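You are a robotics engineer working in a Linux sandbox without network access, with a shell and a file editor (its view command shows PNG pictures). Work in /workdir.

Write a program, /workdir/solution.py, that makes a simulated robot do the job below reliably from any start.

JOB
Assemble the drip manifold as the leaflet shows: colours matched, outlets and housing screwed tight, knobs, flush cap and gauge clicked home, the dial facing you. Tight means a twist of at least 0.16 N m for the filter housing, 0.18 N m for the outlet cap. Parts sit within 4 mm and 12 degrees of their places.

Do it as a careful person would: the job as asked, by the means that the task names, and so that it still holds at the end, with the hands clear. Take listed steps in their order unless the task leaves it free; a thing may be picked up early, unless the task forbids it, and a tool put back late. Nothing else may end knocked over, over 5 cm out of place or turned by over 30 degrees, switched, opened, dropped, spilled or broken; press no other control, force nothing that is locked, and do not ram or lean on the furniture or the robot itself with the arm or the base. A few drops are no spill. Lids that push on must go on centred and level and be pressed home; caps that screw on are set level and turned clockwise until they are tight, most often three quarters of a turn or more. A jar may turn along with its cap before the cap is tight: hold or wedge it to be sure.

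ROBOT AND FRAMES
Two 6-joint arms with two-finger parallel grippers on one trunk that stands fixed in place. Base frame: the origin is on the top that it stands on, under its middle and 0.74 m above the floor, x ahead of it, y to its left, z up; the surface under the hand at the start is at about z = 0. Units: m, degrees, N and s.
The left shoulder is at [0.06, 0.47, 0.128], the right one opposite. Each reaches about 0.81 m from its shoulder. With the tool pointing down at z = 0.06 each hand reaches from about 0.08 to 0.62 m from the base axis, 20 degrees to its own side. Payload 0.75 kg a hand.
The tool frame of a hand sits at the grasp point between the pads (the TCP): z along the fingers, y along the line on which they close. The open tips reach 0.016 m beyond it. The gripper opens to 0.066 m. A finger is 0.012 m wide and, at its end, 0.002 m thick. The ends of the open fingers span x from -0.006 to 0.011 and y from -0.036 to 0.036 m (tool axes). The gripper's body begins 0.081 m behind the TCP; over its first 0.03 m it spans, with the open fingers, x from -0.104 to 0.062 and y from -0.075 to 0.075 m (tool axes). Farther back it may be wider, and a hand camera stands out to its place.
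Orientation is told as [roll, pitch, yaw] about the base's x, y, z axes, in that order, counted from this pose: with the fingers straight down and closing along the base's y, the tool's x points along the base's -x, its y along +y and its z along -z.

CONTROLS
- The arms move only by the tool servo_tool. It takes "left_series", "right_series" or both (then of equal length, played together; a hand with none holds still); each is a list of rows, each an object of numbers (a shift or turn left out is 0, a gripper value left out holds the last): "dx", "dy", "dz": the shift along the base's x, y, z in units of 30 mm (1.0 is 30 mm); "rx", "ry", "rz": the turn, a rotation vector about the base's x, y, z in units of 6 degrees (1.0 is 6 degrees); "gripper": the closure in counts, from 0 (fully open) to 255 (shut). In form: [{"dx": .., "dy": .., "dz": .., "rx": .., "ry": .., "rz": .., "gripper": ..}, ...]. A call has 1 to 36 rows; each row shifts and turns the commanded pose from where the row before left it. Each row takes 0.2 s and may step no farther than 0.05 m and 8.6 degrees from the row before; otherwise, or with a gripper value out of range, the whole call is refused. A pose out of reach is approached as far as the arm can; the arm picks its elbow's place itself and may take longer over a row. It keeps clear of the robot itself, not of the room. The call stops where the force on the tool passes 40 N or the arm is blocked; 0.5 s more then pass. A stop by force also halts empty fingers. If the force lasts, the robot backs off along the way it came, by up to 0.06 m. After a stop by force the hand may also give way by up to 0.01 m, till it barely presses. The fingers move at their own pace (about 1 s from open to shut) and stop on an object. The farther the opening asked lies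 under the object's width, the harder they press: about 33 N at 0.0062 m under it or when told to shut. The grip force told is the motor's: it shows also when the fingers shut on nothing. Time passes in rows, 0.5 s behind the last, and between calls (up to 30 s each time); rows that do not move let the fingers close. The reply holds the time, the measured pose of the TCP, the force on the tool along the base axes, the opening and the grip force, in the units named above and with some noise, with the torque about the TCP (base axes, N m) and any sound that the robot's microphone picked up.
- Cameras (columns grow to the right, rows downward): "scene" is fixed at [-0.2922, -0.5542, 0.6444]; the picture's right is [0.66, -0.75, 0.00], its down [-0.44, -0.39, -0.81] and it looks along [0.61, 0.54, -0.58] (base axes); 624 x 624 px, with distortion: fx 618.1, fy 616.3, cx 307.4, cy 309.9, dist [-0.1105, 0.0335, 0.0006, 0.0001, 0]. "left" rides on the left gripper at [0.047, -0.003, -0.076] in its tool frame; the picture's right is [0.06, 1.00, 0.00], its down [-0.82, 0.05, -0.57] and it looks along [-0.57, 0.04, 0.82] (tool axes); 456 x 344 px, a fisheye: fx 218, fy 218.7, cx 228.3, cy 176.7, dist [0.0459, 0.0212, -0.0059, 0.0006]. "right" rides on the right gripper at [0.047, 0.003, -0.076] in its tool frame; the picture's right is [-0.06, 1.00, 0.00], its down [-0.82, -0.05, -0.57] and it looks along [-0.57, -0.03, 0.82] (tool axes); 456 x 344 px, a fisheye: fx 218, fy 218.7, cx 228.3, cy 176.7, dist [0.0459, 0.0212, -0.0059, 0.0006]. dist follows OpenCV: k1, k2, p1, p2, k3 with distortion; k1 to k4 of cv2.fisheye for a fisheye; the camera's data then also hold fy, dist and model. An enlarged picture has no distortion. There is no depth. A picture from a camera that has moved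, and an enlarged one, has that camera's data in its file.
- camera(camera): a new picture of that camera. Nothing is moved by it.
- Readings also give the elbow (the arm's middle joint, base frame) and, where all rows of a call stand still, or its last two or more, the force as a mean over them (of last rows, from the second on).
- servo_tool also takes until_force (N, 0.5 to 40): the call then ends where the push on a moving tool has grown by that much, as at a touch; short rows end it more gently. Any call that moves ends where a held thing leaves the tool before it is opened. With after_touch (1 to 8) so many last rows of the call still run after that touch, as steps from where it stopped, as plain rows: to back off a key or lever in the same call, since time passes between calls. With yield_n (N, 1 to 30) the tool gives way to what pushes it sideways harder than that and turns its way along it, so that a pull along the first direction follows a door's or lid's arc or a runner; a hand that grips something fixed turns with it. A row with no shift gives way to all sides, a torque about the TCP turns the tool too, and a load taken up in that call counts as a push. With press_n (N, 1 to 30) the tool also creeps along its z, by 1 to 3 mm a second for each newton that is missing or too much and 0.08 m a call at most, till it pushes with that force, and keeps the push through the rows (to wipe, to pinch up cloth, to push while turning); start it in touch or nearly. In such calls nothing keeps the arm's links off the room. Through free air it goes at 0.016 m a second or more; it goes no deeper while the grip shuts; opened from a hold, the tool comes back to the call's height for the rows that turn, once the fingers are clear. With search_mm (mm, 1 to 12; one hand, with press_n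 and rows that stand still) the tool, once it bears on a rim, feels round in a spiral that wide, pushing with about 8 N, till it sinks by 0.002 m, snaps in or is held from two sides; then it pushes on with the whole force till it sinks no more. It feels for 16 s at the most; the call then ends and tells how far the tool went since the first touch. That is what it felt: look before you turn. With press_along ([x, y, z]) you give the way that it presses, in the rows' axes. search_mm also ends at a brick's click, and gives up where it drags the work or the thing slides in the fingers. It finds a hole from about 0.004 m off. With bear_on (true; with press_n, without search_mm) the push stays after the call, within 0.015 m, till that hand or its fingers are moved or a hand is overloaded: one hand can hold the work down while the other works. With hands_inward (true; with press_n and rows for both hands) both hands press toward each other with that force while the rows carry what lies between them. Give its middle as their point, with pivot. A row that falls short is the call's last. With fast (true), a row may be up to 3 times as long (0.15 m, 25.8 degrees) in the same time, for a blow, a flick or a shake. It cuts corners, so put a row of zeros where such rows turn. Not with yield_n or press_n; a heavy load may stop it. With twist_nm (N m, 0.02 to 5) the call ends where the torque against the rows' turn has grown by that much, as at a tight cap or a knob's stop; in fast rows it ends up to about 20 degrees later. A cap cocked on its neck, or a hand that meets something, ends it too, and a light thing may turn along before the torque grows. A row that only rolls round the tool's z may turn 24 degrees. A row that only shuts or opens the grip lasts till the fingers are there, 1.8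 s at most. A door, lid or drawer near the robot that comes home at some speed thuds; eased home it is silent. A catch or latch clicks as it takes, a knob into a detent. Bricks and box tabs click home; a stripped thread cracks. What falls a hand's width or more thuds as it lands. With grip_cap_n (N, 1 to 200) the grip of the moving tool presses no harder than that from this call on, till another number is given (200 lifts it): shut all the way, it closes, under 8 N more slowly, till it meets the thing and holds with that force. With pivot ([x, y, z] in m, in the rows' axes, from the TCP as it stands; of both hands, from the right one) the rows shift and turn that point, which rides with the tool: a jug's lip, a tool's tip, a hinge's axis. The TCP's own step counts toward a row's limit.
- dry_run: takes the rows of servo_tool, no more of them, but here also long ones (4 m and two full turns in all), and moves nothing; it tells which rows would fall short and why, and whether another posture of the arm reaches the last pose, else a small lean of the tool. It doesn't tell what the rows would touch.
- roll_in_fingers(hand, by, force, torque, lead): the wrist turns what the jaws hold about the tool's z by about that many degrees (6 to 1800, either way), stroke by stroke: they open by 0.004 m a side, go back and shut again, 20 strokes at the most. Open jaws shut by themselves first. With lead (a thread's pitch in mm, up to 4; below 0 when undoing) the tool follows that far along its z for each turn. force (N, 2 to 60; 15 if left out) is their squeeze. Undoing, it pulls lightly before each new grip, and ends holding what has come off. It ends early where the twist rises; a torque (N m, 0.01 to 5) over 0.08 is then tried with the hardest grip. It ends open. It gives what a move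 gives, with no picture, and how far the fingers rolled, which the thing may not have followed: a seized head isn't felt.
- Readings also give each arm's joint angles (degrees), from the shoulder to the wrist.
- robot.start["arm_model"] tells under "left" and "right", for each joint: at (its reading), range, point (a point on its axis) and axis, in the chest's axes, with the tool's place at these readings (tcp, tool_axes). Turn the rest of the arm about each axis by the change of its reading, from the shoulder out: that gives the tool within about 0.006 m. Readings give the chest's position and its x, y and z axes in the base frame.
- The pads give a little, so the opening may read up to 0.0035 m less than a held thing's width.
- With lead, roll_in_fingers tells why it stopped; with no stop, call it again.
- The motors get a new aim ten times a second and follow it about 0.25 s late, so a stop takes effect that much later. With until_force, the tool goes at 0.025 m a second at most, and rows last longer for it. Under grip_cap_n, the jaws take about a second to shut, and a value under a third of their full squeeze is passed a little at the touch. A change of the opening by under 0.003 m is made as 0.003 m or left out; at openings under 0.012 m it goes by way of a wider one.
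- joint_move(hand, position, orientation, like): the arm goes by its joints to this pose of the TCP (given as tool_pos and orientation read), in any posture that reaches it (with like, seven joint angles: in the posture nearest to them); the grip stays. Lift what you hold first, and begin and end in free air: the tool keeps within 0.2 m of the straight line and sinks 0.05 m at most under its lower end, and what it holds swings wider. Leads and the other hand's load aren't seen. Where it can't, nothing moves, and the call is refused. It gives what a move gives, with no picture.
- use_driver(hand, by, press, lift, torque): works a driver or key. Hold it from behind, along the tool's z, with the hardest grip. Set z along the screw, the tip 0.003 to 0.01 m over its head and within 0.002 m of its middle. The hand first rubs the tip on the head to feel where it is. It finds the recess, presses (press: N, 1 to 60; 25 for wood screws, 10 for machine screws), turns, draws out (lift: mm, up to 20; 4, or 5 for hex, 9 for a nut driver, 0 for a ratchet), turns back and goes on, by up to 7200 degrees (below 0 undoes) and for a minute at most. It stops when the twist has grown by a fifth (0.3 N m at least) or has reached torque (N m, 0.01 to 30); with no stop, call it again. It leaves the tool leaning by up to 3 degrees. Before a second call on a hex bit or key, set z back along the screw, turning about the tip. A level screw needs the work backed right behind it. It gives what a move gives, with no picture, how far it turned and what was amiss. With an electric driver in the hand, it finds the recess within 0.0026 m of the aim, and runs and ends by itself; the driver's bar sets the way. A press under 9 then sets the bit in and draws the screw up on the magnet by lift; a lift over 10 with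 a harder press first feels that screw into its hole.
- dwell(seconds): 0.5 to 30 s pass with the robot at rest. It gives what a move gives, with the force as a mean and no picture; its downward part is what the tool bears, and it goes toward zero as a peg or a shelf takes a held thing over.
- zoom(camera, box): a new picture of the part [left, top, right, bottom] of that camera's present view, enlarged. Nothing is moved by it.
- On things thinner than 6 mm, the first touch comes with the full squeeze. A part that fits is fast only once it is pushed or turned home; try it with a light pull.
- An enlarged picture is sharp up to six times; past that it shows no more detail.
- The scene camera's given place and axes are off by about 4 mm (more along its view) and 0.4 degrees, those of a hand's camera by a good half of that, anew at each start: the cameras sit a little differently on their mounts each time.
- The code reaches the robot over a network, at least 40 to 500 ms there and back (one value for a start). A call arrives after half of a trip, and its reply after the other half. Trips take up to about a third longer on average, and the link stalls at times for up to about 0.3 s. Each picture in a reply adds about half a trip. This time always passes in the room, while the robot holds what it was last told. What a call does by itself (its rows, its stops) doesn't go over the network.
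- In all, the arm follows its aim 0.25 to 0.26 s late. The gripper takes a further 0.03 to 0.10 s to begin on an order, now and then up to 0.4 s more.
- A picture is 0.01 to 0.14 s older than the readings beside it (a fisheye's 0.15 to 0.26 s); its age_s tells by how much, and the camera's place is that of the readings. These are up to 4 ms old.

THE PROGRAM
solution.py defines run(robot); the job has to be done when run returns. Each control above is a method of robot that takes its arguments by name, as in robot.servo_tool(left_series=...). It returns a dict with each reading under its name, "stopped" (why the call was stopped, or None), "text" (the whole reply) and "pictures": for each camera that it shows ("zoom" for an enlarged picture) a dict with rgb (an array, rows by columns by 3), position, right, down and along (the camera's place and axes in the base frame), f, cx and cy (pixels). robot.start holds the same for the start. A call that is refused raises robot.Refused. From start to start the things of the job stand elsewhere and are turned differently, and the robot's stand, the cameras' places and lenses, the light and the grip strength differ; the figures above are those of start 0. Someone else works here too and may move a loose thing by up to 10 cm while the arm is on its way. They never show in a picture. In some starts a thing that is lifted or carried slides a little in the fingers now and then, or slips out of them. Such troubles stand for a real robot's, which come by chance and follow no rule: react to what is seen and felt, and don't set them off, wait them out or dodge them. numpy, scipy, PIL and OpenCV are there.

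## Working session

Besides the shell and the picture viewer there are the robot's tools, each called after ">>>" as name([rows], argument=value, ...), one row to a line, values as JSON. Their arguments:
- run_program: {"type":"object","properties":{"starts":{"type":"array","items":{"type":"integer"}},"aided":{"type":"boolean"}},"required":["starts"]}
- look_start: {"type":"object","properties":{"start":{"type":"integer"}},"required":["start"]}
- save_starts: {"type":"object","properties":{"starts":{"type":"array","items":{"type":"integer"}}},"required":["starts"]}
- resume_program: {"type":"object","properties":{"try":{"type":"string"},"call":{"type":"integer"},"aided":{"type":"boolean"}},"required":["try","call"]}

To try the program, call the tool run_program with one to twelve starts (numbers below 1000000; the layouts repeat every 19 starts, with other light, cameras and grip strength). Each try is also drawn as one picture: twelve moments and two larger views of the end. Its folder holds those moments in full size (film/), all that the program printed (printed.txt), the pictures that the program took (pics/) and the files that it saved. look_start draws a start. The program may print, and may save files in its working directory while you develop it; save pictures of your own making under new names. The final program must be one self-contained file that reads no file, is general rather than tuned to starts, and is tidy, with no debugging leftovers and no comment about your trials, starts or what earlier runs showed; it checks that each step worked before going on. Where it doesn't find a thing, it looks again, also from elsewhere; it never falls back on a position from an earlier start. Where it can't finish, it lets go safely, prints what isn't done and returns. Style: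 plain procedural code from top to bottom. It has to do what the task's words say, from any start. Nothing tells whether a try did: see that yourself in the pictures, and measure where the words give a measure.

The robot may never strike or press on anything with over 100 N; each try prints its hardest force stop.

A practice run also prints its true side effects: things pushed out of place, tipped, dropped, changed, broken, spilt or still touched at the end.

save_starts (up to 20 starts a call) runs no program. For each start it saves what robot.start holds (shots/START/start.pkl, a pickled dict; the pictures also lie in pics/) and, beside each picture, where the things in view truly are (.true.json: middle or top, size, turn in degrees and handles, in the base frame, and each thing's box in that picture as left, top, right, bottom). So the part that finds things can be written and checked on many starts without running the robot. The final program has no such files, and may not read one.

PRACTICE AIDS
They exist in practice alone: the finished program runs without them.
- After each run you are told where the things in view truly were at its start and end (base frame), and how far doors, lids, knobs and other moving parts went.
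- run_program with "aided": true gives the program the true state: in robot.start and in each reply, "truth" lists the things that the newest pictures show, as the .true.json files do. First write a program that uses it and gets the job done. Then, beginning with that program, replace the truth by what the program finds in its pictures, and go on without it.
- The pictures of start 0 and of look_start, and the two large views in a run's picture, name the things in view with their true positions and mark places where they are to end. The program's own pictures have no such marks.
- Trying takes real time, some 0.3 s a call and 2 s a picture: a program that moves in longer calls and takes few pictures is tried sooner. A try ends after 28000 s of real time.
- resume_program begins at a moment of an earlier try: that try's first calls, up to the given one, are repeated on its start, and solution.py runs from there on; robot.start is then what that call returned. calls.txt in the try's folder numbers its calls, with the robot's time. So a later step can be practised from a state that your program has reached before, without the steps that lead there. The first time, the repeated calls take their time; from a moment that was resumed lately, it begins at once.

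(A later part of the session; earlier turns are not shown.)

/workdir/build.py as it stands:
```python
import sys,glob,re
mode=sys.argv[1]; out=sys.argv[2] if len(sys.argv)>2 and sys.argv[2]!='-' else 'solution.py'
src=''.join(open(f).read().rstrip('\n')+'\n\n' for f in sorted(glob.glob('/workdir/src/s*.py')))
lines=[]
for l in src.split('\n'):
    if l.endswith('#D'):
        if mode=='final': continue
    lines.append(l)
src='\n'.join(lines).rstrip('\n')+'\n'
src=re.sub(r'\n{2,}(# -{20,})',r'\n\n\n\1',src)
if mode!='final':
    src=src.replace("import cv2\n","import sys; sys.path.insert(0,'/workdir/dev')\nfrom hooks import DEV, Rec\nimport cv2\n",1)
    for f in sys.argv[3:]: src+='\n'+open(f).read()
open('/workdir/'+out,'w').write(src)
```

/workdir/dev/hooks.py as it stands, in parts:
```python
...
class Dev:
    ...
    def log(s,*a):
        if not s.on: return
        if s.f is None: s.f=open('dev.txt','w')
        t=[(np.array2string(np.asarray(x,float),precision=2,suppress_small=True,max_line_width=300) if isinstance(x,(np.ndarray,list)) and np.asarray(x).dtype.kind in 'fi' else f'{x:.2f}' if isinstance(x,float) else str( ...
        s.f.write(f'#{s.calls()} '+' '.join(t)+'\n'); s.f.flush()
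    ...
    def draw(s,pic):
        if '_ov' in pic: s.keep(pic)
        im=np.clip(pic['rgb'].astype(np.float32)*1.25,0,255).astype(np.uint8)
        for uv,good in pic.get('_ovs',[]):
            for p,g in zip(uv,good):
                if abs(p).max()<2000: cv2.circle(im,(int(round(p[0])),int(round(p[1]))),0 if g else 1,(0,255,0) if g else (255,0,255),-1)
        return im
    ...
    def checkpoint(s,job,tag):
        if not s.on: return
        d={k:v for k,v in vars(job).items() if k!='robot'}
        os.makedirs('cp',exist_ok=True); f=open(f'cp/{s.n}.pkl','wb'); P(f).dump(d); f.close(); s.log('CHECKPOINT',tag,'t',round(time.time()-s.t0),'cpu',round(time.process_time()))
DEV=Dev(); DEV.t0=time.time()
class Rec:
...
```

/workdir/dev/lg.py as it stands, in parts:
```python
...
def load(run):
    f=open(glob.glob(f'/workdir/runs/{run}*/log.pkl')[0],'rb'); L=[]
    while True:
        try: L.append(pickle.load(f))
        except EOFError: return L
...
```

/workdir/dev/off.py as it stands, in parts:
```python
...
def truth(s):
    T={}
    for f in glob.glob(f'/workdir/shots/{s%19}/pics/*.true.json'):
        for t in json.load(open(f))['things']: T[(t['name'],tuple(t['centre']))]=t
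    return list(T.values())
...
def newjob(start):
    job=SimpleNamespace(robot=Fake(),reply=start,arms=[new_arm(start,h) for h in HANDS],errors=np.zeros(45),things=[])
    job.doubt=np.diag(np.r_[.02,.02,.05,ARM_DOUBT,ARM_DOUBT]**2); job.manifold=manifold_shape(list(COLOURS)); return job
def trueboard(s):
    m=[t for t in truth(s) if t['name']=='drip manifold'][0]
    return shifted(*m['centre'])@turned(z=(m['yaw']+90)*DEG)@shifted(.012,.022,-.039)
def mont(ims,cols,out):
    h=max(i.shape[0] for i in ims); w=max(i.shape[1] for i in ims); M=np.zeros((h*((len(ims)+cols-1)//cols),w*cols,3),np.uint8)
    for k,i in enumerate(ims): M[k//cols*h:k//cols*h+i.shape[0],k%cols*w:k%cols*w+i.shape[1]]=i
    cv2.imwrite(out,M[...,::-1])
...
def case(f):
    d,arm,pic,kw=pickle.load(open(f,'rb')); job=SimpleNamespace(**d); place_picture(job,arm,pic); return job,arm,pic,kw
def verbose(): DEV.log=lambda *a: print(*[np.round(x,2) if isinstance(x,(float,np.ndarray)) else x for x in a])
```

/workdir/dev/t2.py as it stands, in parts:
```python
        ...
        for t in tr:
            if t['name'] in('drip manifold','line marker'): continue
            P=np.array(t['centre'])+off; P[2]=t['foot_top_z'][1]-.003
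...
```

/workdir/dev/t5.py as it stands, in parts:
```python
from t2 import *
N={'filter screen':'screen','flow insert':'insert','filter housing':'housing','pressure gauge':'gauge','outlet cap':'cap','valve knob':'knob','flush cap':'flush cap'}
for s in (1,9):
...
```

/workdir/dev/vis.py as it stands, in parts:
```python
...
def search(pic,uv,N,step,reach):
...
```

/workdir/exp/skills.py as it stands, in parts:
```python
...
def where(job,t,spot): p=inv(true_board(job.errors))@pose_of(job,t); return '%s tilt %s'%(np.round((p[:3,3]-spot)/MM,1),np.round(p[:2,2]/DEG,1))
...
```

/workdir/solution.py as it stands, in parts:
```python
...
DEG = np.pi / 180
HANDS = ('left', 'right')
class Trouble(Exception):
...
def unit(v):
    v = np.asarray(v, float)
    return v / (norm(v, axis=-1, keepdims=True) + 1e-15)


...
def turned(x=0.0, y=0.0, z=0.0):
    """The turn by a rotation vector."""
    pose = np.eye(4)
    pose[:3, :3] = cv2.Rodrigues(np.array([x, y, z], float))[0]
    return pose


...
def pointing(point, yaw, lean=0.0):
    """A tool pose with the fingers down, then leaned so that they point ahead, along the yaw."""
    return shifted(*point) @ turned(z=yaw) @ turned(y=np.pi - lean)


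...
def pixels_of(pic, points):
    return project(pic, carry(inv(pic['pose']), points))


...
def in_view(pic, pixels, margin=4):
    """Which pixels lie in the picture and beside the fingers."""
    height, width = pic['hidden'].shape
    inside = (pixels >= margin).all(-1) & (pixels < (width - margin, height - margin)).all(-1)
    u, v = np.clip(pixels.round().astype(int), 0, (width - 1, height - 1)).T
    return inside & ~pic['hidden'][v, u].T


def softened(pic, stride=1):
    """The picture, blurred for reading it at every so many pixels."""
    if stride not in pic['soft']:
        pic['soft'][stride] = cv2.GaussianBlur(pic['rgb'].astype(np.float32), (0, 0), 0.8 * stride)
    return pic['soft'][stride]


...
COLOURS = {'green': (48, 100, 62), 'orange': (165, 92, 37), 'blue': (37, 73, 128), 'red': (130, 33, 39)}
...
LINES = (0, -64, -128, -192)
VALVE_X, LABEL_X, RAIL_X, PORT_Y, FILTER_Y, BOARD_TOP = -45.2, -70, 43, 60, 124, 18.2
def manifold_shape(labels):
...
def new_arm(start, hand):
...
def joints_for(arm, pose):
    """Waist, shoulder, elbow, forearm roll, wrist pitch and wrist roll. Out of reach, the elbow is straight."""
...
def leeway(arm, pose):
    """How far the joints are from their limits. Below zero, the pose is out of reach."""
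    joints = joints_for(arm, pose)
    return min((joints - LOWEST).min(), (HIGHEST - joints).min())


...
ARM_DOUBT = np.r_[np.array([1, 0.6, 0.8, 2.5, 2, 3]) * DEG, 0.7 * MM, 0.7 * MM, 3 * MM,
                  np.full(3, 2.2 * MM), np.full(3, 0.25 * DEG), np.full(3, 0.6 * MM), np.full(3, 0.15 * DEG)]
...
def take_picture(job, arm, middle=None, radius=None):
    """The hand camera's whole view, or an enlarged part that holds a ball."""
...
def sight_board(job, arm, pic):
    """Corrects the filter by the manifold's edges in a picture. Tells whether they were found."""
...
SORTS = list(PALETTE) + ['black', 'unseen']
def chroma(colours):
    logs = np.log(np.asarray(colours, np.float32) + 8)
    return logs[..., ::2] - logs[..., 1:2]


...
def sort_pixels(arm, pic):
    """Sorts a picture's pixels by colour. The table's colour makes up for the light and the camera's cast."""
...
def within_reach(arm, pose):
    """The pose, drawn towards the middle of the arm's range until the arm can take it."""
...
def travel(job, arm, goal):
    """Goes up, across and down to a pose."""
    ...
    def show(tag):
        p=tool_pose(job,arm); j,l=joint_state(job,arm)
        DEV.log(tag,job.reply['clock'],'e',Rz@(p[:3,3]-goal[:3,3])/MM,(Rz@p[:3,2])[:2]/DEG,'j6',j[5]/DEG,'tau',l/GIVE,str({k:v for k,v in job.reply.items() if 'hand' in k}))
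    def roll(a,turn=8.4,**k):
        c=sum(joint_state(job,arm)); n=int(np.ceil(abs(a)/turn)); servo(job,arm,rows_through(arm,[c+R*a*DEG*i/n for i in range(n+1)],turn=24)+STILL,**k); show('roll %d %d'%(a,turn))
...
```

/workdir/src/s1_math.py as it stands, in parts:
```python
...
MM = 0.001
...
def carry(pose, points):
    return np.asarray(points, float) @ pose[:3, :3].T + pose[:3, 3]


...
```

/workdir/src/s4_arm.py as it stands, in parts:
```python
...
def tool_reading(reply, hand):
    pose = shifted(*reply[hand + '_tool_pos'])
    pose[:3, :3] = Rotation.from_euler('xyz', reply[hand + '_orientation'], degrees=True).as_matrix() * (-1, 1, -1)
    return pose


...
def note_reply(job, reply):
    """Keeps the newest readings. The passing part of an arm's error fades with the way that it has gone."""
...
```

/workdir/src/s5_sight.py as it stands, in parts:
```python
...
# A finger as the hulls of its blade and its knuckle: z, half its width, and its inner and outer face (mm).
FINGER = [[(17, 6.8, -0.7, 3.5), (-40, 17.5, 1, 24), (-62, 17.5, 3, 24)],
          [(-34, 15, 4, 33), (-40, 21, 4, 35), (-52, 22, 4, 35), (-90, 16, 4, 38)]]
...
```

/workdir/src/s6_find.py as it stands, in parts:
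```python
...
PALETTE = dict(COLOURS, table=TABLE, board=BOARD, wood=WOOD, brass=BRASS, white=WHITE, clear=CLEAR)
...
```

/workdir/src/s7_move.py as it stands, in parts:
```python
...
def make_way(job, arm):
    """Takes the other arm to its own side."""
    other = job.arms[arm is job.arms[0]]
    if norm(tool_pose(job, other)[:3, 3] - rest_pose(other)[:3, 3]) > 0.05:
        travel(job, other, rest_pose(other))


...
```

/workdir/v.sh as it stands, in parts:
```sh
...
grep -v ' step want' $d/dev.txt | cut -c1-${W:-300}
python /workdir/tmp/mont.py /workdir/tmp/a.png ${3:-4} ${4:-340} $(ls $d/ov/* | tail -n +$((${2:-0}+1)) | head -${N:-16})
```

```bash
cd /workdir/dev && cat t2.py t5.py coarse.py | cut -c1-220; cat > t10.py <<'E'
from off import *
import collections
C=collections.Counter()
im=np.full((4*330,5*280,3),255,np.uint8)
col={'line marker':(0,0,255),'filter housing':(0,200,200),'pressure gauge':(200,150,0),'outlet cap':(0,0,0),'valve knob':(150,150,150),'flow insert':(255,0,0),'filter screen':(0,160,0),'flush cap':(230,230,0)}
for s in range(19):
    o=np.array([s%5*280+140,s//5*330+200]); P=lambda x,y:tuple((o+[-y*250,-x*250]).astype(int).tolist())
    T=truth(s); C.update(t['name'] for t in T); B=trueboard(s)
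    cv2.polylines(im,[np.array([P(*carry(B,[x*MM,y*MM,0])[:2]) for x,y in((-82,-240),(-82,184),(58,184),(58,-240))])],True,(0,0,0))
    for t in T:
        if t['name'] in col: cv2.circle(im,P(*t['centre'][:2]),int(max(t['size'][:2])*125),col[t['name']],-1)
        elif t['name']!='drip manifold': print(s,t)
    cv2.circle(im,P(0,0),14,(90,90,90),1); cv2.putText(im,'%d n=%d'%(s,len(T)),P(-.1,.1),0,.5,(0,0,0))
    for y in(-.47,.47): cv2.circle(im,P(.06,y),25,(90,90,90),1)
cv2.imwrite('/workdir/tmp/a.png',im[...,::-1]); print(C)
E
python t10.py | cut -c1-250 | tail
```

```text
from off import *
cal=pickle.load(open('tmp/cal.pkl','rb')); out={}
def pics(s):
    start,views=pickle.load(open(f'runs/013_start{s}/views.pkl','rb')); job=newjob(start); job.errors,job.doubt=cal[s]
    for h,r,p in views:
        arm=job.arms[HANDS.index(h)]; note_reply(job,r); job.robot.pic=p; pic=take_picture(job,arm); sight_board(job,arm,pic); yield job,arm,pic
if __name__=='__main__':
  for s in (1,3,6,9,13):
    tr=truth(s); tabs=[]
    for job,arm,pic in pics(s):
        v,u=np.mgrid[0:344:4,0:456:4]; px=np.c_[u.ravel(),v.ravel()]; P=at_height(pic,px,0); ok=in_view(pic,px)&(abs(P[:,1])<.5)&(P[:,0]>0)&(P[:,0]<.55)
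        c=pic['soft'][px[ok,1],px[ok,0]]; ch=np.log(c[:,[0,2]]+8)-np.log(c[:,[1]]+8)
        d=norm(ch[::8,None]-ch[None,::8],axis=2); m=ch[::8][(d<.04).sum(1).argmax()]; tab=np.median(c[norm(ch-m,axis=1)<.05],0); tabs.append(tab)
        off=true_board(job.errors)[:3,3]-trueboard(s)[:3,3]
        for t in tr:
            if t['name'] in('drip manifold','line marker'): continue
            P=np.array(t['centre'])+off; P[2]=t['foot_top_z'][1]-.003
            q=pixels_of(pic,P[None])
            if in_view(pic,q,12)[0] and norm(P-pic['pose'][:3,3])<.38:
                x,y=q[0].round().astype(int); out.setdefault(t['name'],[]).append(np.median(pic['soft'][y-3:y+4,x-3:x+4].reshape(-1,3),0)/tab*TABLE)
    print(s,np.array(tabs).round()[[0,1,3,7,8,10]].tolist())
  for k,v in out.items():
    v=np.array(v); print(k,len(v),np.percentile(v,[10,50,90],axis=0).round().tolist())
    if k=='flow insert':
        ch=np.log(v/v.mean(1,keepdims=True))
        for n,c in COLOURS.items():
            w=v[norm(ch-np.log(np.array(c)/np.mean(c)),axis=1)<.55]; print('  ',n,len(w),np.percentile(w,[10,50,90],axis=0).round().tolist())
from t2 import *
N={'filter screen':'screen','flow insert':'insert','filter housing':'housing','pressure gauge':'gauge','outlet cap':'cap','valve knob':'knob','flush cap':'flush cap'}
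for s in (1,9):
    tr=[t for t in truth(s) if t['name'] in N]
    for k,(job,arm,pic) in enumerate(pics(s)):
        if k not in(1,2,3,8,9,10): continue
        job.fixtures=[]; t0=time.time(); F=scan(job,arm,pic); print('pic',s,k,round(time.time()-t0,1))
        G={}
        for f in F: 
            c=carry(f.pose,[0,0,.01]); key=next((g for g in G if norm(np.array(g)-c[:2])<.03),tuple(c[:2])); G.setdefault(key,[]).append(f)
        for g,L in G.items():
            t=min(tr,key=lambda t:norm(np.array(t['centre'][:2])-g)); d=norm(np.array(t['centre'][:2])-g)
            print('   ',np.round(g,2),N[t['name']] if d<.04 else '?','|',' '.join(f'{f.kind}/{f.colour or ""}/{np.arccos(f.pose[2,2])/DEG:.0f}={f.likeness:.2f}' for f in sorted(L,key=lambda f:-f.likeness)[:4]))
import json,sys; sys.path.insert(0,'/workdir/dev')
from base import *
from scipy.optimize import least_squares
def J(p): return json.load(open(p))
obs={
'runs/003_start8/pics/005_zoom.json':dict(o1=(401,447),o2=(464,415),o3=(524,384),o4=(580,355),s1=(441,496),s2=(503,460),s3=(562,428),s4=(618,398),g=(341,487),f=(268,517),l1=(464,547),l2=(525,512),l3=(583,479),k1=(371,462
'runs/003_start8/pics/016_zoom.json':dict(o1=(815-624,145),o2=(982-624,62),s1=(920-624,272),s2=(1086-624,182),g=(657-624,252),l1=(982-624,416),l2=(1145-624,322),k1=(733-624,190),k2=(900-624,107),la=(901-624,440),lb=(1027
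'runs/003_start8/pics/015_zoom.json':dict(f=(322,146),g=(508,61),b1=(345,545),b2=(62,305)),
'runs/006_start8/pics/012_zoom.json':dict(g=(229,161),o1=(153,163),o2=(69,162),f=(311,158),s1=(144,91),s2=(57,92),l1=(155,54),l2=(75,55),k1=(156,198),k2=(80,198),ld=(183,39),lc=(124,40),lb=(129,69),la=(185,68),b1=(393,28
'runs/006_start8/pics/019_zoom.json':dict(o1=(230,166),o2=(148,166),o3=(66,166),g=(306,165),f=(389,161),s1=(230,94),s2=(143,95),s3=(56,96),l1=(231,57),l2=(152,59),l3=(73,60),k1=(230,201),k2=(171,201),k3=(111,201),k4=(52,
'runs/006_start8/pics/083_zoom.json':dict(o4=(283,158),o3=(335,174),o2=(381,188),o1=(421,200),s4=(307,100),s3=(361,123),s2=(410,143),l4=(314,53),l3=(369,80),l2=(416,103),b3=(272,10)),
}
del obs['runs/006_start8/pics/019_zoom.json']['k2'],obs['runs/006_start8/pics/019_zoom.json']['k3'],obs['runs/006_start8/pics/019_zoom.json']['k4'],obs['runs/006_start8/pics/083_zoom.json']['l4'],obs['runs/006_start8/pic
names=sorted({n for o in obs.values() for n in o}); cams=[J(k) for k in obs]
def res(x):
    P=dict(zip(names,x[:3*len(names)].reshape(-1,3))); D=x[3*len(names):].reshape(-1,6); r=[]
    for i,(c,o) in enumerate(zip(cams,obs.values())):
        d=D[max(0,i-2)]; C=campose(c)@T(rotv(d[3:]),d[:3]); r+=list(d[:3]/(.002 if i<3 else .008))+list(d[3:]/(.004 if i<3 else .05))
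        for n,uv in o.items(): r+=list((proj(c,app(inv(C),P[n]))-uv)/1.5)
    r+=[(P['l1'][2]-P[n][2])*1e3 for n in ('la','lb','lc','ld','l2','l3','b1','b2')]
    r+=[(P['f'][2]-.078)*300]
    return np.array(r)
x=np.r_[np.tile([.38,.04,.05],len(names)),np.zeros(24)]
s=least_squares(res,x,loss='soft_l1'); 
for n,p in zip(names,s.x[:3*len(names)].reshape(-1,3)): print(n,np.round((p-[.367,.038,0])*1e3,1))
D=s.x[3*len(names):].reshape(-1,6); print(np.round(D[:,:3]*1e3,1),np.round(np.degrees(D[:,3:]),1),s.cost)
Counter({'flow insert': 76, 'line marker': 76, 'outlet cap': 38, 'valve knob': 20, 'drip manifold': 19, 'filter screen': 19, 'filter housing': 19, 'pressure gauge': 19, 'flush cap': 18})
```

View /workdir/tmp/a.png

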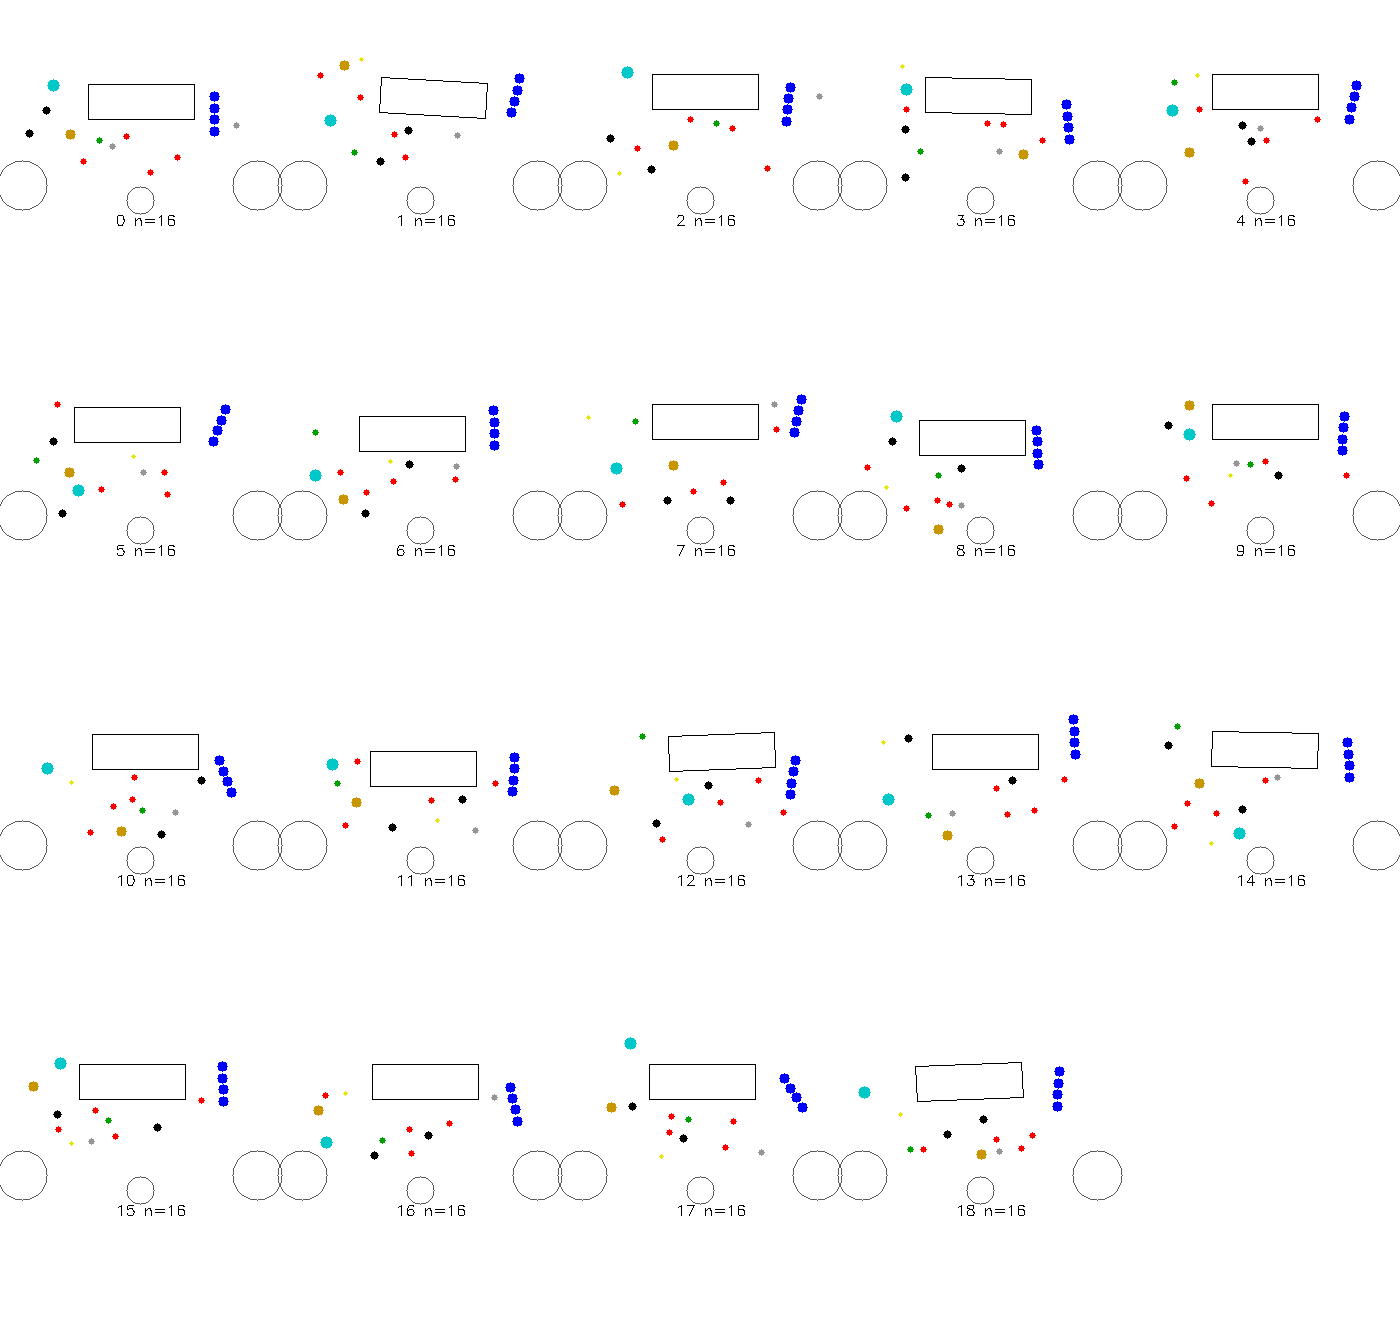

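```bash
cd /workdir && cat > src/sa_survey.py <<'E'
# ---------------------------------------------------------------- getting to know the table

# Views for the left hand, mirrored for the right: x, y, z (m), yaw and lean (degrees).
BOARD_VIEWS = [(0.25, 0.1, 0.22, 0, 0), (0.38, 0.12, 0.19, -90, 0), (0.32, 0.1, 0.18, -45, 25), (0.36, 0.1, 0.19, 50, 0)]
TABLE_VIEWS = [(0.42, 0.35, 0.2, 10, -12), (0.27, 0.34, 0.2, 30, -5), (0.29, 0.3, 0.2, -150, 10),
               (0.24, 0.12, 0.2, -140, 0), (0.17, 0.14, 0.21, -30, -12)]


def view_from(job, arm, x, y, z, yaw, lean):
    make_way(job, arm)
    travel(job, arm, within_reach(arm, pointing((x, y * arm.side, z), yaw * arm.side * DEG, lean * DEG)), 0.066)
    pic = take_picture(job, arm)
    DEV.case(job, arm, pic, 'view')  #D
    return pic


def find_labels(job, arm, pic):
    """Finds the manifold roughly, by its row of four coloured labels, and reads their colours."""
    sorts, cell, best = sort_pixels(arm, pic), 0.004, (0, None, None)
    grid = np.moveaxis(np.mgrid[0.15:0.6:cell, -0.45:0.35:cell, BOARD_TOP * MM:1:1], 0, -1)[:, :, 0]
    pitch = round((LINES[0] - LINES[1]) * MM / cell)
    for yaw in np.arange(-24, 25, 2) * DEG:
        pixels = pixels_of(pic, carry(turned(z=yaw), grid)).reshape(-1, 2)
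        u, v = np.clip(pixels.round().astype(int), 0, np.array(sorts.shape[::-1]) - 1).T
        plan = np.where(in_view(pic, pixels), sorts[v, u], -1).reshape(grid.shape[:2])
        shares = np.array([cv2.blur((plan == SORTS.index(colour)).astype(np.float32), (13, 5)) for colour in COLOURS])
        shares = np.array([np.roll(shares, line * pitch, 2) for line in range(len(LINES))])
        score = np.sqrt(shares.max(1).clip(0)).sum(0)
        row, column = np.unravel_index(score.argmax(), score.shape)
        if score[row, column] > best[0]:
            origin = carry(turned(z=yaw), grid[row, column] - (LABEL_X * MM, 0, 0))
            best = score[row, column], np.r_[origin[:2], yaw], shares[:, :, row, column]
    _, pose, shares = best
    DEV.log('labels', pose, str(shares.round(2).tolist()))  #D
    if pose is None or shares.max(1).min() < 0.2 or len(set(shares.argmax(1))) < len(LINES):
        return False
    job.labels = [list(COLOURS)[number] for number in shares.argmax(1)]
    job.manifold = manifold_shape(job.labels)
    job.errors[:3] = pose
    job.doubt[:3], job.doubt[:, :3] = 0, 0
    job.doubt[:3, :3] = np.diag([0.02, 0.02, 4 * DEG]) ** 2
    return True


def new_job(robot):
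    robot = Rec(robot)  #D
    start = robot.start
    return SimpleNamespace(robot=robot, reply=start, heard='', arms=[new_arm(start, hand) for hand in HANDS],
                           errors=np.zeros(45), doubt=np.diag(np.r_[1, 1, 1, ARM_DOUBT, ARM_DOUBT] ** 2),
                           labels=None, manifold=None, things=[], fixtures=[])
E
cat > exp/e9.py <<'E'
def run(robot):
    job=new_job(robot)
    for arm in job.arms:
        for view in BOARD_VIEWS:
            pic=view_from(job,arm,*view)
            if job.labels or find_labels(job,arm,pic): sight_board(job,arm,pic)
            DEV.show(pic,'cal')
        for view in TABLE_VIEWS:
            pic=view_from(job,arm,*view); DEV.show(pic,'table')
    DEV.checkpoint(job,'surveyed')
E
python build.py dev solution.py exp/common.py && cat > dev/t11.py <<'E'
from off import *
for s in range(19):
    st=pickle.load(open(f'/workdir/shots/{s}/start.pkl','rb')); out=[]
    for k in (0,1):
        job=newjob(st); arm=job.arms[k]; job.robot.pic=st['pictures'][arm.hand]; pic=take_picture(job,arm); t=time.time()
        ok=find_labels(job,arm,pic); B=trueboard(s); out.append((ok,((job.errors[:2]-B[:2,3])/MM).round() if ok else None,getattr(job,'labels',None),round(time.time()-t,2)))
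    print(s,out)
arm=job.arms[0]
for v in BOARD_VIEWS+TABLE_VIEWS: p=pointing(v[:3],v[3]*DEG,v[4]*DEG); print(v,joints_for(arm,p)/DEG,leeway(arm,p)/DEG)
E
cd dev; python t11.py | cut -c1-220
```

```text
0 [(False, None, None, 0.14), (False, None, None, 0.12)]
1 [(False, None, None, 0.12), (False, None, None, 0.12)]
2 [(False, None, None, 0.13), (False, None, None, 0.12)]
3 [(False, None, None, 0.12), (False, None, None, 0.12)]
4 [(False, None, None, 0.12), (False, None, None, 0.12)]
5 [(False, None, None, 0.12), (False, None, None, 0.13)]
6 [(False, None, None, 0.12), (False, None, None, 0.12)]
7 [(False, None, None, 0.12), (False, None, None, 0.12)]
8 [(False, None, None, 0.13), (False, None, None, 0.13)]
9 [(False, None, None, 0.12), (False, None, None, 0.12)]
10 [(False, None, None, 0.12), (False, None, None, 0.12)]
11 [(False, None, None, 0.12), (False, None, None, 0.12)]
12 [(False, None, None, 0.12), (False, None, None, 0.12)]
13 [(False, None, None, 0.12), (False, None, None, 0.12)]
14 [(False, None, None, 0.12), (False, None, None, 0.12)]
15 [(False, None, None, 0.12), (False, None, None, 0.12)]
16 [(False, None, None, 0.12), (False, None, None, 0.12)]
17 [(False, None, None, 0.13), (False, None, None, 0.12)]
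18 [(False, None, None, 0.12), (False, None, None, 0.12)]
(0.25, 0.1, 0.22, 0, 0) [-62.81  22.28  66.03   0.    91.69 -62.81] 26.309310238467774
(0.38, 0.12, 0.19, -90, 0) [-47.56  34.75  53.24  -0.    92.02  42.44] 25.982577776315868
(0.32, 0.1, 0.18, -45, 25) [-57.15  14.37  87.77   6.35  53.51 -14.83] 35.51486411278911
(0.36, 0.1, 0.19, 50, 0) [ -50.96   35.24   52.46    0.     92.31 -100.96] 25.693994765890373
(0.42, 0.35, 0.2, 10, -12) [-15.7   22.45  70.44  -5.22  97.91 -25.93] 20.0868683103483
(0.27, 0.34, 0.2, 30, -5) [-28.3   -8.02 104.1   -4.26  86.57 -57.95] 31.433688195734305
(0.29, 0.3, 0.2, -150, 10) [-30.4    0.71  96.38  -8.69  87.92 120.3 ] 30.081375303533935
(0.24, 0.12, 0.2, -140, 0) [-62.78  17.91  75.75  -0.    86.34  77.22] 31.66043541816211
(0.17, 0.14, 0.21, -30, -12) [-67.4   15.23  78.14  -7.3   96.17 -37.58] 21.829990700395026
```

```bash
cd /workdir && cat > dev/t11.py <<'E'
from off import *
verbose()
for s in (1,3,9):
    start,views=pickle.load(open(f'/workdir/runs/013_start{s}/views.pkl','rb')); print(s,trueboard(s)[:2,3])
    for h,r,p in views[:5]:
        job=newjob(start); arm=job.arms[HANDS.index(h)]; note_reply(job,r); job.robot.pic=p; pic=take_picture(job,arm); print(r[h+'_tool_pos'],r[h+'_orientation'],end=' '); print(find_labels(job,arm,pic))
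E
cd dev; python t11.py | cut -c1-260
```

```text
1 [ 0.42 -0.03]
[0.3598, 0.141, 0.2216] [0.6, 0.5, -0.1] labels [ 0.42 -0.   -0.03] [[0.23000000417232513, 0.0, 0.0, 0.0], [0.0, 0.15000000596046448, 0.0, 0.0], [0.0, 0.0, 0.17000000178813934, 0.0], [0.0, 0.0, 0.0, 0.05999999865889549]]
False
[0.1989, 0.171, 0.2487] [-0.3, 14.0, 0.3] labels [0.48 0.26 0.21] [[0.4300000071525574, 0.0, 0.0, 0.0], [0.0, 0.0, 0.0, 0.0], [0.0, 0.0, 0.0, 0.0], [0.0, 0.0, 0.07999999821186066, 0.0]]
False
[0.2966, 0.3615, 0.2446] [-0.6, 15.0, -0.2] labels [ 0.24  0.08 -0.17] [[0.0, 0.0, 0.25999999046325684, 0.0], [0.0, 0.0, 0.23000000417232513, 0.0], [0.0, 0.0, 0.0, 0.0], [0.0, 0.0, 0.0, 0.0]]
False
[0.4351, 0.3267, 0.2127] [0.1, 1.0, -0.4] labels [ 0.29 -0.48 -0.24] [[0.0, 0.0, 0.0, 0.0], [0.8299999833106995, 0.0, 0.0, 0.0], [0.0, 0.0, 0.0, 0.0], [0.0, 0.0, 0.0, 0.0]]
False
[0.3797, 0.1194, 0.1663] [-1.2, -0.3, -89.5] labels [ 0.57 -0.34 -0.14] [[0.0, 0.14000000059604645, 0.0, 0.0], [0.0, 0.05000000074505806, 0.0, 0.0], [0.0, 0.0, 0.0, 0.4000000059604645], [0.0, 0.0, 0.0, 0.25]]
False
3 [0.43 0.03]
[0.3617, 0.141, 0.2298] [0.1, 0.0, 0.2] labels [ 0.39 -0.01 -0.07] [[0.0, 0.0, 0.46000000834465027, 0.0], [0.49000000953674316, 0.0, 0.0, 0.0], [0.0, 0.0, 0.0, 0.0], [0.0, 0.0, 0.0, 0.0]]
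False
[0.1997, 0.1688, 0.2418] [0.0, 14.6, -0.2] labels [ 0.3  -0.15  0.38] [[0.0, 0.0, 0.0, 0.15000000596046448], [0.0, 0.0, 0.0, 0.2199999988079071], [0.0, 0.0, 0.0, 0.0], [0.0, 0.0, 0.0, 0.0]]
False
[0.2971, 0.3615, 0.2457] [-1.2, 15.1, 0.0] labels [ 0.38  0.03 -0.17] [[0.0, 0.0, 0.44999998807907104, 0.0], [0.3799999952316284, 0.0, 0.0, 0.0], [0.0, 0.0, 0.0, 0.0], [0.0, 0.0, 0.0, 0.0]]
False
[0.434, 0.3287, 0.2126] [0.5, 0.9, -0.2] labels [ 0.44  0.32 -0.03] [[0.0, 0.49000000953674316, 0.0, 0.0], [0.0, 0.0, 0.0, 0.0], [0.0, 0.0, 0.0, 0.0], [0.019999999552965164, 0.0, 0.0, 0.0]]
False
[0.3772, 0.1177, 0.1681] [-1.2, -0.5, -89.5] labels [ 0.39 -0.03 -0.31] [[0.0, 0.0, 0.49000000953674316, 0.0], [0.14000000059604645, 0.0, 0.0, 0.0], [0.0, 0.0, 0.0, 0.029999999329447746], [0.0, 0.0, 0.0, 0.25999999046325684]]
False
9 [0.45 0.01]
[0.361, 0.1388, 0.2251] [0.5, 0.4, 0.0] labels [0.42 0.03 0.  ] [[0.11999999731779099, 0.0, 0.0, 0.0], [0.09000000357627869, 0.019999999552965164, 0.0, 0.0], [0.0, 0.0, 0.05999999865889549, 0.0], [0.0, 0.0, 0.11999999731779099, 0.0]]
False
[0.199, 0.1743, 0.2485] [-0.5, 14.4, 0.0] labels [ 0.22 -0.45 -0.03] [[0.0, 0.0, 0.0, 0.0], [0.0, 0.0, 0.0, 0.4300000071525574], [0.0, 0.0, 0.0, 0.0], [0.0, 0.0, 0.0, 0.0]]
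False
[0.2973, 0.3582, 0.2414] [-0.6, 14.9, 0.4] labels [ 0.17 -0.47 -0.1 ] [[0.0, 0.0, 0.0, 0.0], [0.0, 0.0, 0.0, 0.46000000834465027], [0.0, 0.0, 0.0, 0.0], [0.0, 0.0, 0.0, 0.0]]
False
[0.4349, 0.3301, 0.2117] [0.4, 0.9, -0.4] labels [ 0.52 -0.06  0.  ] [[0.0, 0.0, 0.15000000596046448, 0.0], [0.0, 0.0, 0.0, 0.0], [0.0, 0.0, 0.0, 0.0], [0.0, 0.0, 0.0, 0.0]]
False
[0.3786, 0.1192, 0.1666] [-1.6, -0.5, -90.0] labels [ 0.25 -0.41 -0.1 ] [[0.0, 0.0, 0.41999998688697815, 0.0], [0.0, 0.0, 0.7799999713897705, 0.0], [0.0, 0.0, 0.0, 0.0], [0.0, 0.0, 0.0, 0.0]]
False
```

```bash
cd /workdir && cat >> dev/off.py <<'E'
def sortim(sorts):
    pal=np.array(list(PALETTE.values())+[(0,0,0),(255,0,255)],float); pal[SORTS.index('white')]=(200,200,200)
    return np.clip(pal[sorts]*1.3,0,255).astype(np.uint8)
E
cat > dev/t11.py <<'E'
from off import *
ims=[]
for s in (1,3,9):
    start,views=pickle.load(open(f'/workdir/runs/013_start{s}/views.pkl','rb'))
    for h,r,p in views[:2]:
        job=newjob(start); arm=job.arms[HANDS.index(h)]; note_reply(job,r); job.robot.pic=p; pic=take_picture(job,arm); ims+=[DEV.draw(pic),sortim(sort_pixels(arm,pic))]
mont(ims,4,'/workdir/tmp/a.png')
E
cd dev; python t11.py | cut -c1-260
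```

```text
(no output)
```

View /workdir/tmp/a.png

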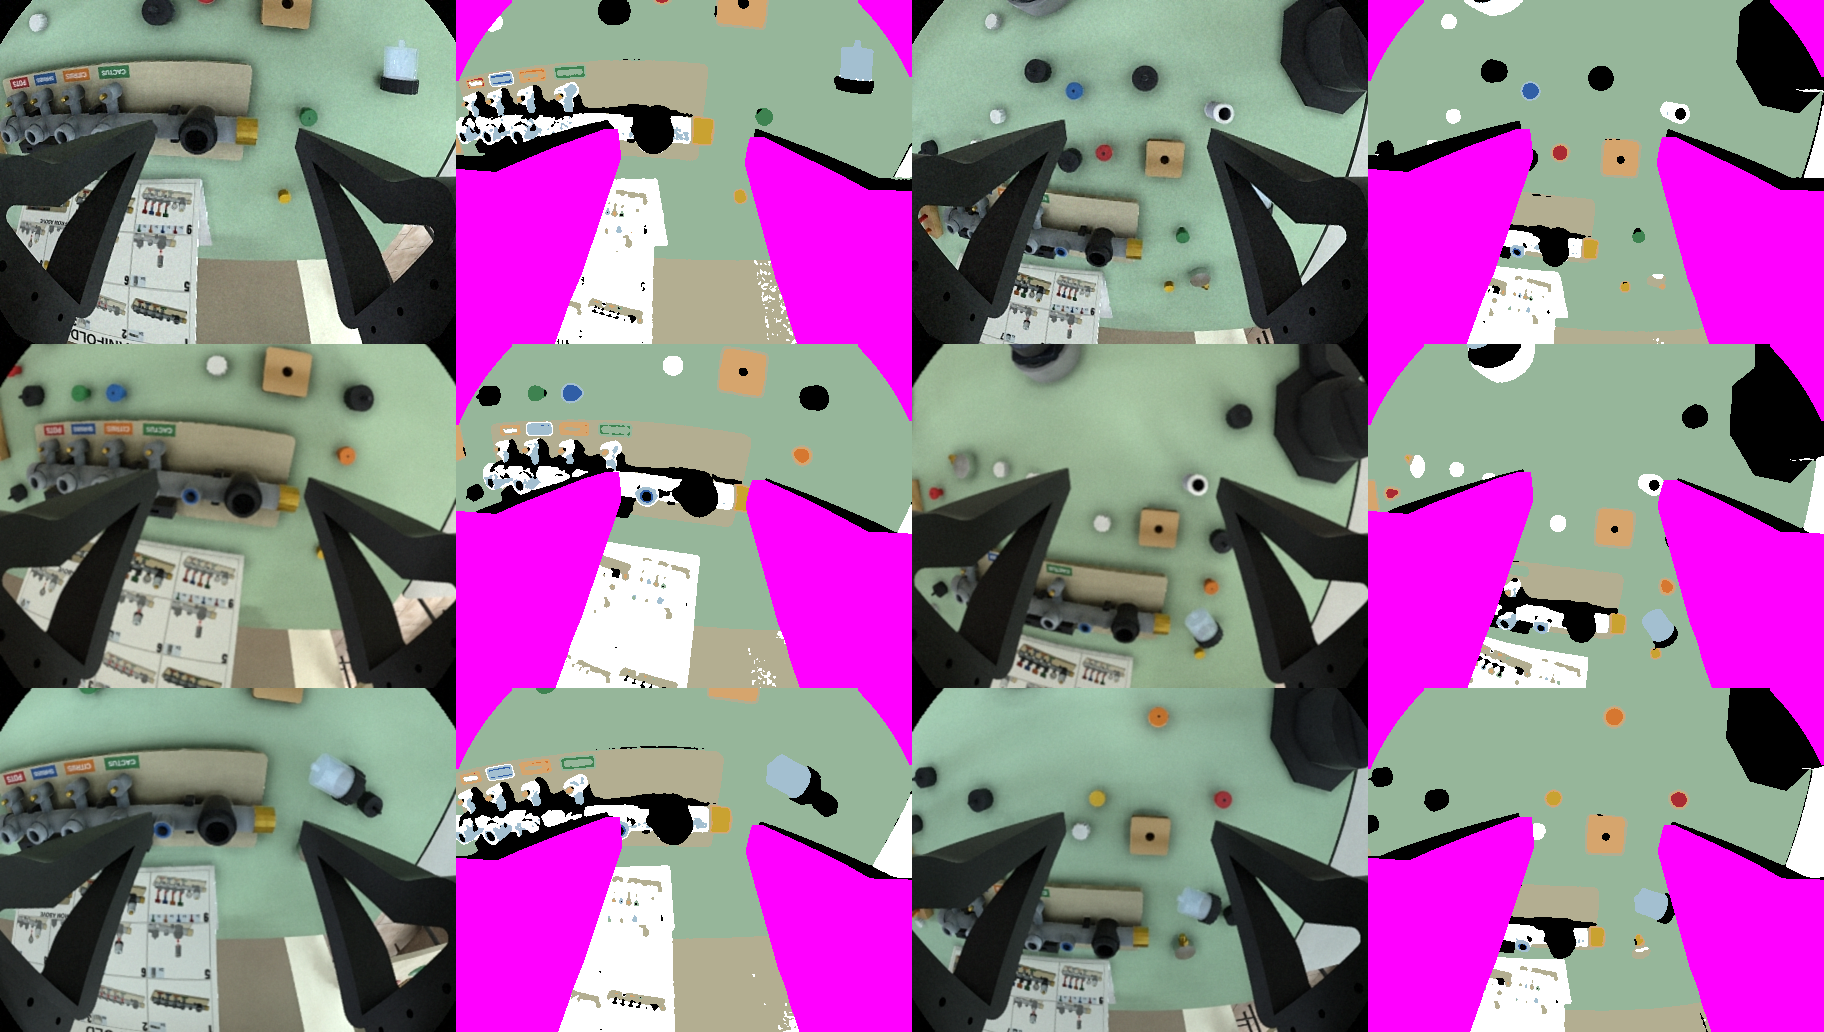

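```bash
cd /workdir && cat > tmp/sub.py <<'E'
def sub(f,a,b):
    f='/workdir/src/'+f if '/' not in f else f
    s=open(f).read(); assert s.count(a)>=1,(f,a); open(f,'w').write(s.replace(a,b,1))
def func(f,name,new):
    import re
    f='/workdir/src/'+f if '/' not in f else f
    s=open(f).read(); m=re.search(r'^def '+name+r'\(.*?(?=^\S|\Z)',s,re.S|re.M); assert m,name
    m=re.compile(r'^def '+name+r'\(.*?\n(?=\S|\Z)',re.S|re.M).search(s)
    open(f,'w').write(s[:m.start()]+(new.strip('\n')+'\n\n\n' if new else '')+s[m.end():])
E
python - <<'E'
import sys; sys.path.insert(0,'/workdir/tmp')
from sub import *
func('sa_survey.py','find_labels','''
def find_labels(job, arm, pic):
    """Finds the manifold roughly, by its row of four coloured labels, and reads their colours."""
    bare = sort_pixels(arm, pic) == SORTS.index('board')
    tones, hues = chroma(softened(pic) * arm.gain), unit(chroma(list(COLOURS.values())))
    vivid = (unit(tones) @ hues.T > 0.92) & (norm(tones, axis=2) > 0.3)[..., None]
    masks = (np.dstack([vivid, bare]) & ~pic['hidden'][..., None]).astype(np.float32)
    cell, best = 0.004, (0, None, None)
    grid = np.moveaxis(np.mgrid[0.15:0.6:cell, -0.5:0.45:cell, BOARD_TOP * MM:1:1], 0, -1)[:, :, 0]
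    for yaw in np.arange(-24, 25, 2) * DEG:
        u, v = np.moveaxis(pixels_of(pic, carry(turned(z=yaw), grid)).astype(np.float32), -1, 0)
        shares = np.array([cv2.blur(cv2.remap(mask, u, v, cv2.INTER_NEAREST), (13, 5)) for mask in masks.transpose(2, 0, 1)])
        labels = np.array([np.roll(shares[:-1], round(-y * MM / cell), 2) for y in LINES])
        beside = sum(np.roll(shares[-1], round(-y * MM / cell), 1) for y in (PORT_Y, FILTER_Y))
        score = np.sqrt(labels.max(0).clip(0)).sum(0) + np.sqrt(labels.max(1).clip(0)).sum(0) + beside
        row, column = np.unravel_index(score.argmax(), score.shape)
        if score[row, column] > best[0]:
            origin = carry(turned(z=yaw), grid[row, column] - (LABEL_X * MM, 0, 0))
            best = score[row, column], np.r_[origin[:2], yaw], labels[:, :, row, column]
    _, pose, shares = best
    DEV.log('labels', pose, shares.max(1), shares.argmax(1))  #D
    if pose is None or shares.max(1).min() < 0.15 or len(set(shares.argmax(1))) < len(LINES):
        return False
    job.labels = [list(COLOURS)[number] for number in shares.argmax(1)]
    job.manifold = manifold_shape(job.labels)
    job.errors[:3] = pose
    job.doubt[:3], job.doubt[:, :3] = 0, 0
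    job.doubt[:3, :3] = np.diag([0.02, 0.02, 4 * DEG]) ** 2
    return True
''')
sub('sa_survey.py','''BOARD_VIEWS = [(0.25, 0.1, 0.22, 0, 0), (0.38, 0.12, 0.19, -90, 0), (0.32, 0.1, 0.18, -45, 25), (0.36, 0.1, 0.19, 50, 0)]
TABLE_VIEWS = [(0.42, 0.35, 0.2, 10, -12), (0.27, 0.34, 0.2, 30, -5), (0.29, 0.3, 0.2, -150, 10),
               (0.24, 0.12, 0.2, -140, 0), (0.17, 0.14, 0.21, -30, -12)]''','''BOARD_VIEWS = [(0.33, 0.03, 0.22, 0, 0), (0.38, 0.12, 0.19, -90, 0), (0.32, 0.1, 0.18, -45, 25), (0.36, 0.1, 0.19, 50, 0)]
TABLE_VIEWS = [(0.5, 0.35, 0.2, 0, 0), (0.35, 0.35, 0.2, 0, -5), (0.25, 0.3, 0.2, 0, -15), (0.26, 0.09, 0.2, 0, -5),
               (0.15, 0.15, 0.21, -15, -15)]''')
sub('s5_sight.py',"(-40, 17.5, 1, 24), (-62, 17.5, 3, 24)","(-40, 19.5, 1, 24), (-62, 19.5, 3, 24)")
E
python build.py dev solution.py exp/common.py exp/e9.py; cat > dev/t11.py <<'E'
from off import *
verbose()
for s in (1,3,6,9,13):
    start,views=pickle.load(open(f'/workdir/runs/013_start{s}/views.pkl','rb')); print(s,trueboard(s)[:2,3])
    for h,r,p in (views[0],views[7]):
        job=newjob(start); arm=job.arms[HANDS.index(h)]; note_reply(job,r); job.robot.pic=p; pic=take_picture(job,arm); print(r[h+'_tool_pos'],end=' '); print(find_labels(job,arm,pic))
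arm=job.arms[0]
for v in BOARD_VIEWS+TABLE_VIEWS: p=pointing(v[:3],v[3]*DEG,v[4]*DEG); print(v,leeway(arm,p)/DEG)
E
cd dev; python t11.py | cut -c1-260 | paste - - 
```

```text
1 [ 0.42 -0.03]	[0.3598, 0.141, 0.2216] labels [0.42 0.   0.  ] [0.49 0.77 0.45 0.49] [0 1 2 3]
True	[0.3636, -0.1383, 0.2221] labels [ 0.42 -0.02  0.03] [0.45 0.65 0.46 0.63] [0 1 2 3]
True	3 [0.43 0.03]
[0.3617, 0.141, 0.2298] labels [ 0.44  0.05 -0.07] [0.55 0.72 0.31 0.37] [0 1 2 3]	True
[0.3651, -0.1314, 0.2201] labels [ 0.42  0.04 -0.03] [0.71 0.82 0.49 0.63] [0 1 2 3]	True
6 [0.4  0.06]	[0.3604, 0.1398, 0.2242] labels [0.4  0.07 0.  ] [0.51 0.62 0.4  0.52] [0 1 2 3]
True	[0.3653, -0.1371, 0.2207] labels [0.38 0.07 0.07] [0.58 0.83 0.38 0.51] [0 1 2 3]
True	9 [0.45 0.01]
[0.361, 0.1388, 0.2251] labels [ 0.42 -0.01  0.  ] [0.63 0.75 0.45 0.45] [0 1 2 3]	True
[0.3655, -0.1347, 0.2232] labels [0.44 0.02 0.03] [0.65 0.83 0.38 0.52] [0 1 2 3]	True
13 [0.45 0.01]	[0.3618, 0.1378, 0.2234] labels [ 0.45  0.03 -0.03] [0.69 0.68 0.4  0.28] [0 1 2 3]
True	[0.3604, -0.1402, 0.2208] labels [ 0.44  0.   -0.03] [0.46 0.71 0.45 0.51] [0 1 2 3]
True	(0.33, 0.03, 0.22, 0, 0) 3.7238879968904537
(0.38, 0.12, 0.19, -90, 0) 26.010417517206157	(0.32, 0.1, 0.18, -45, 25) 35.48686801324297
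(0.36, 0.1, 0.19, 50, 0) 25.721187397421936	(0.5, 0.35, 0.2, 0, 0) 26.337780984995206
(0.35, 0.35, 0.2, 0, -5) 29.709402108332565	(0.25, 0.3, 0.2, 0, -15) 23.540873759781274
(0.26, 0.09, 0.2, 0, -5) 25.92787176687366	(0.15, 0.15, 0.21, -15, -15) 23.46724438225752
```

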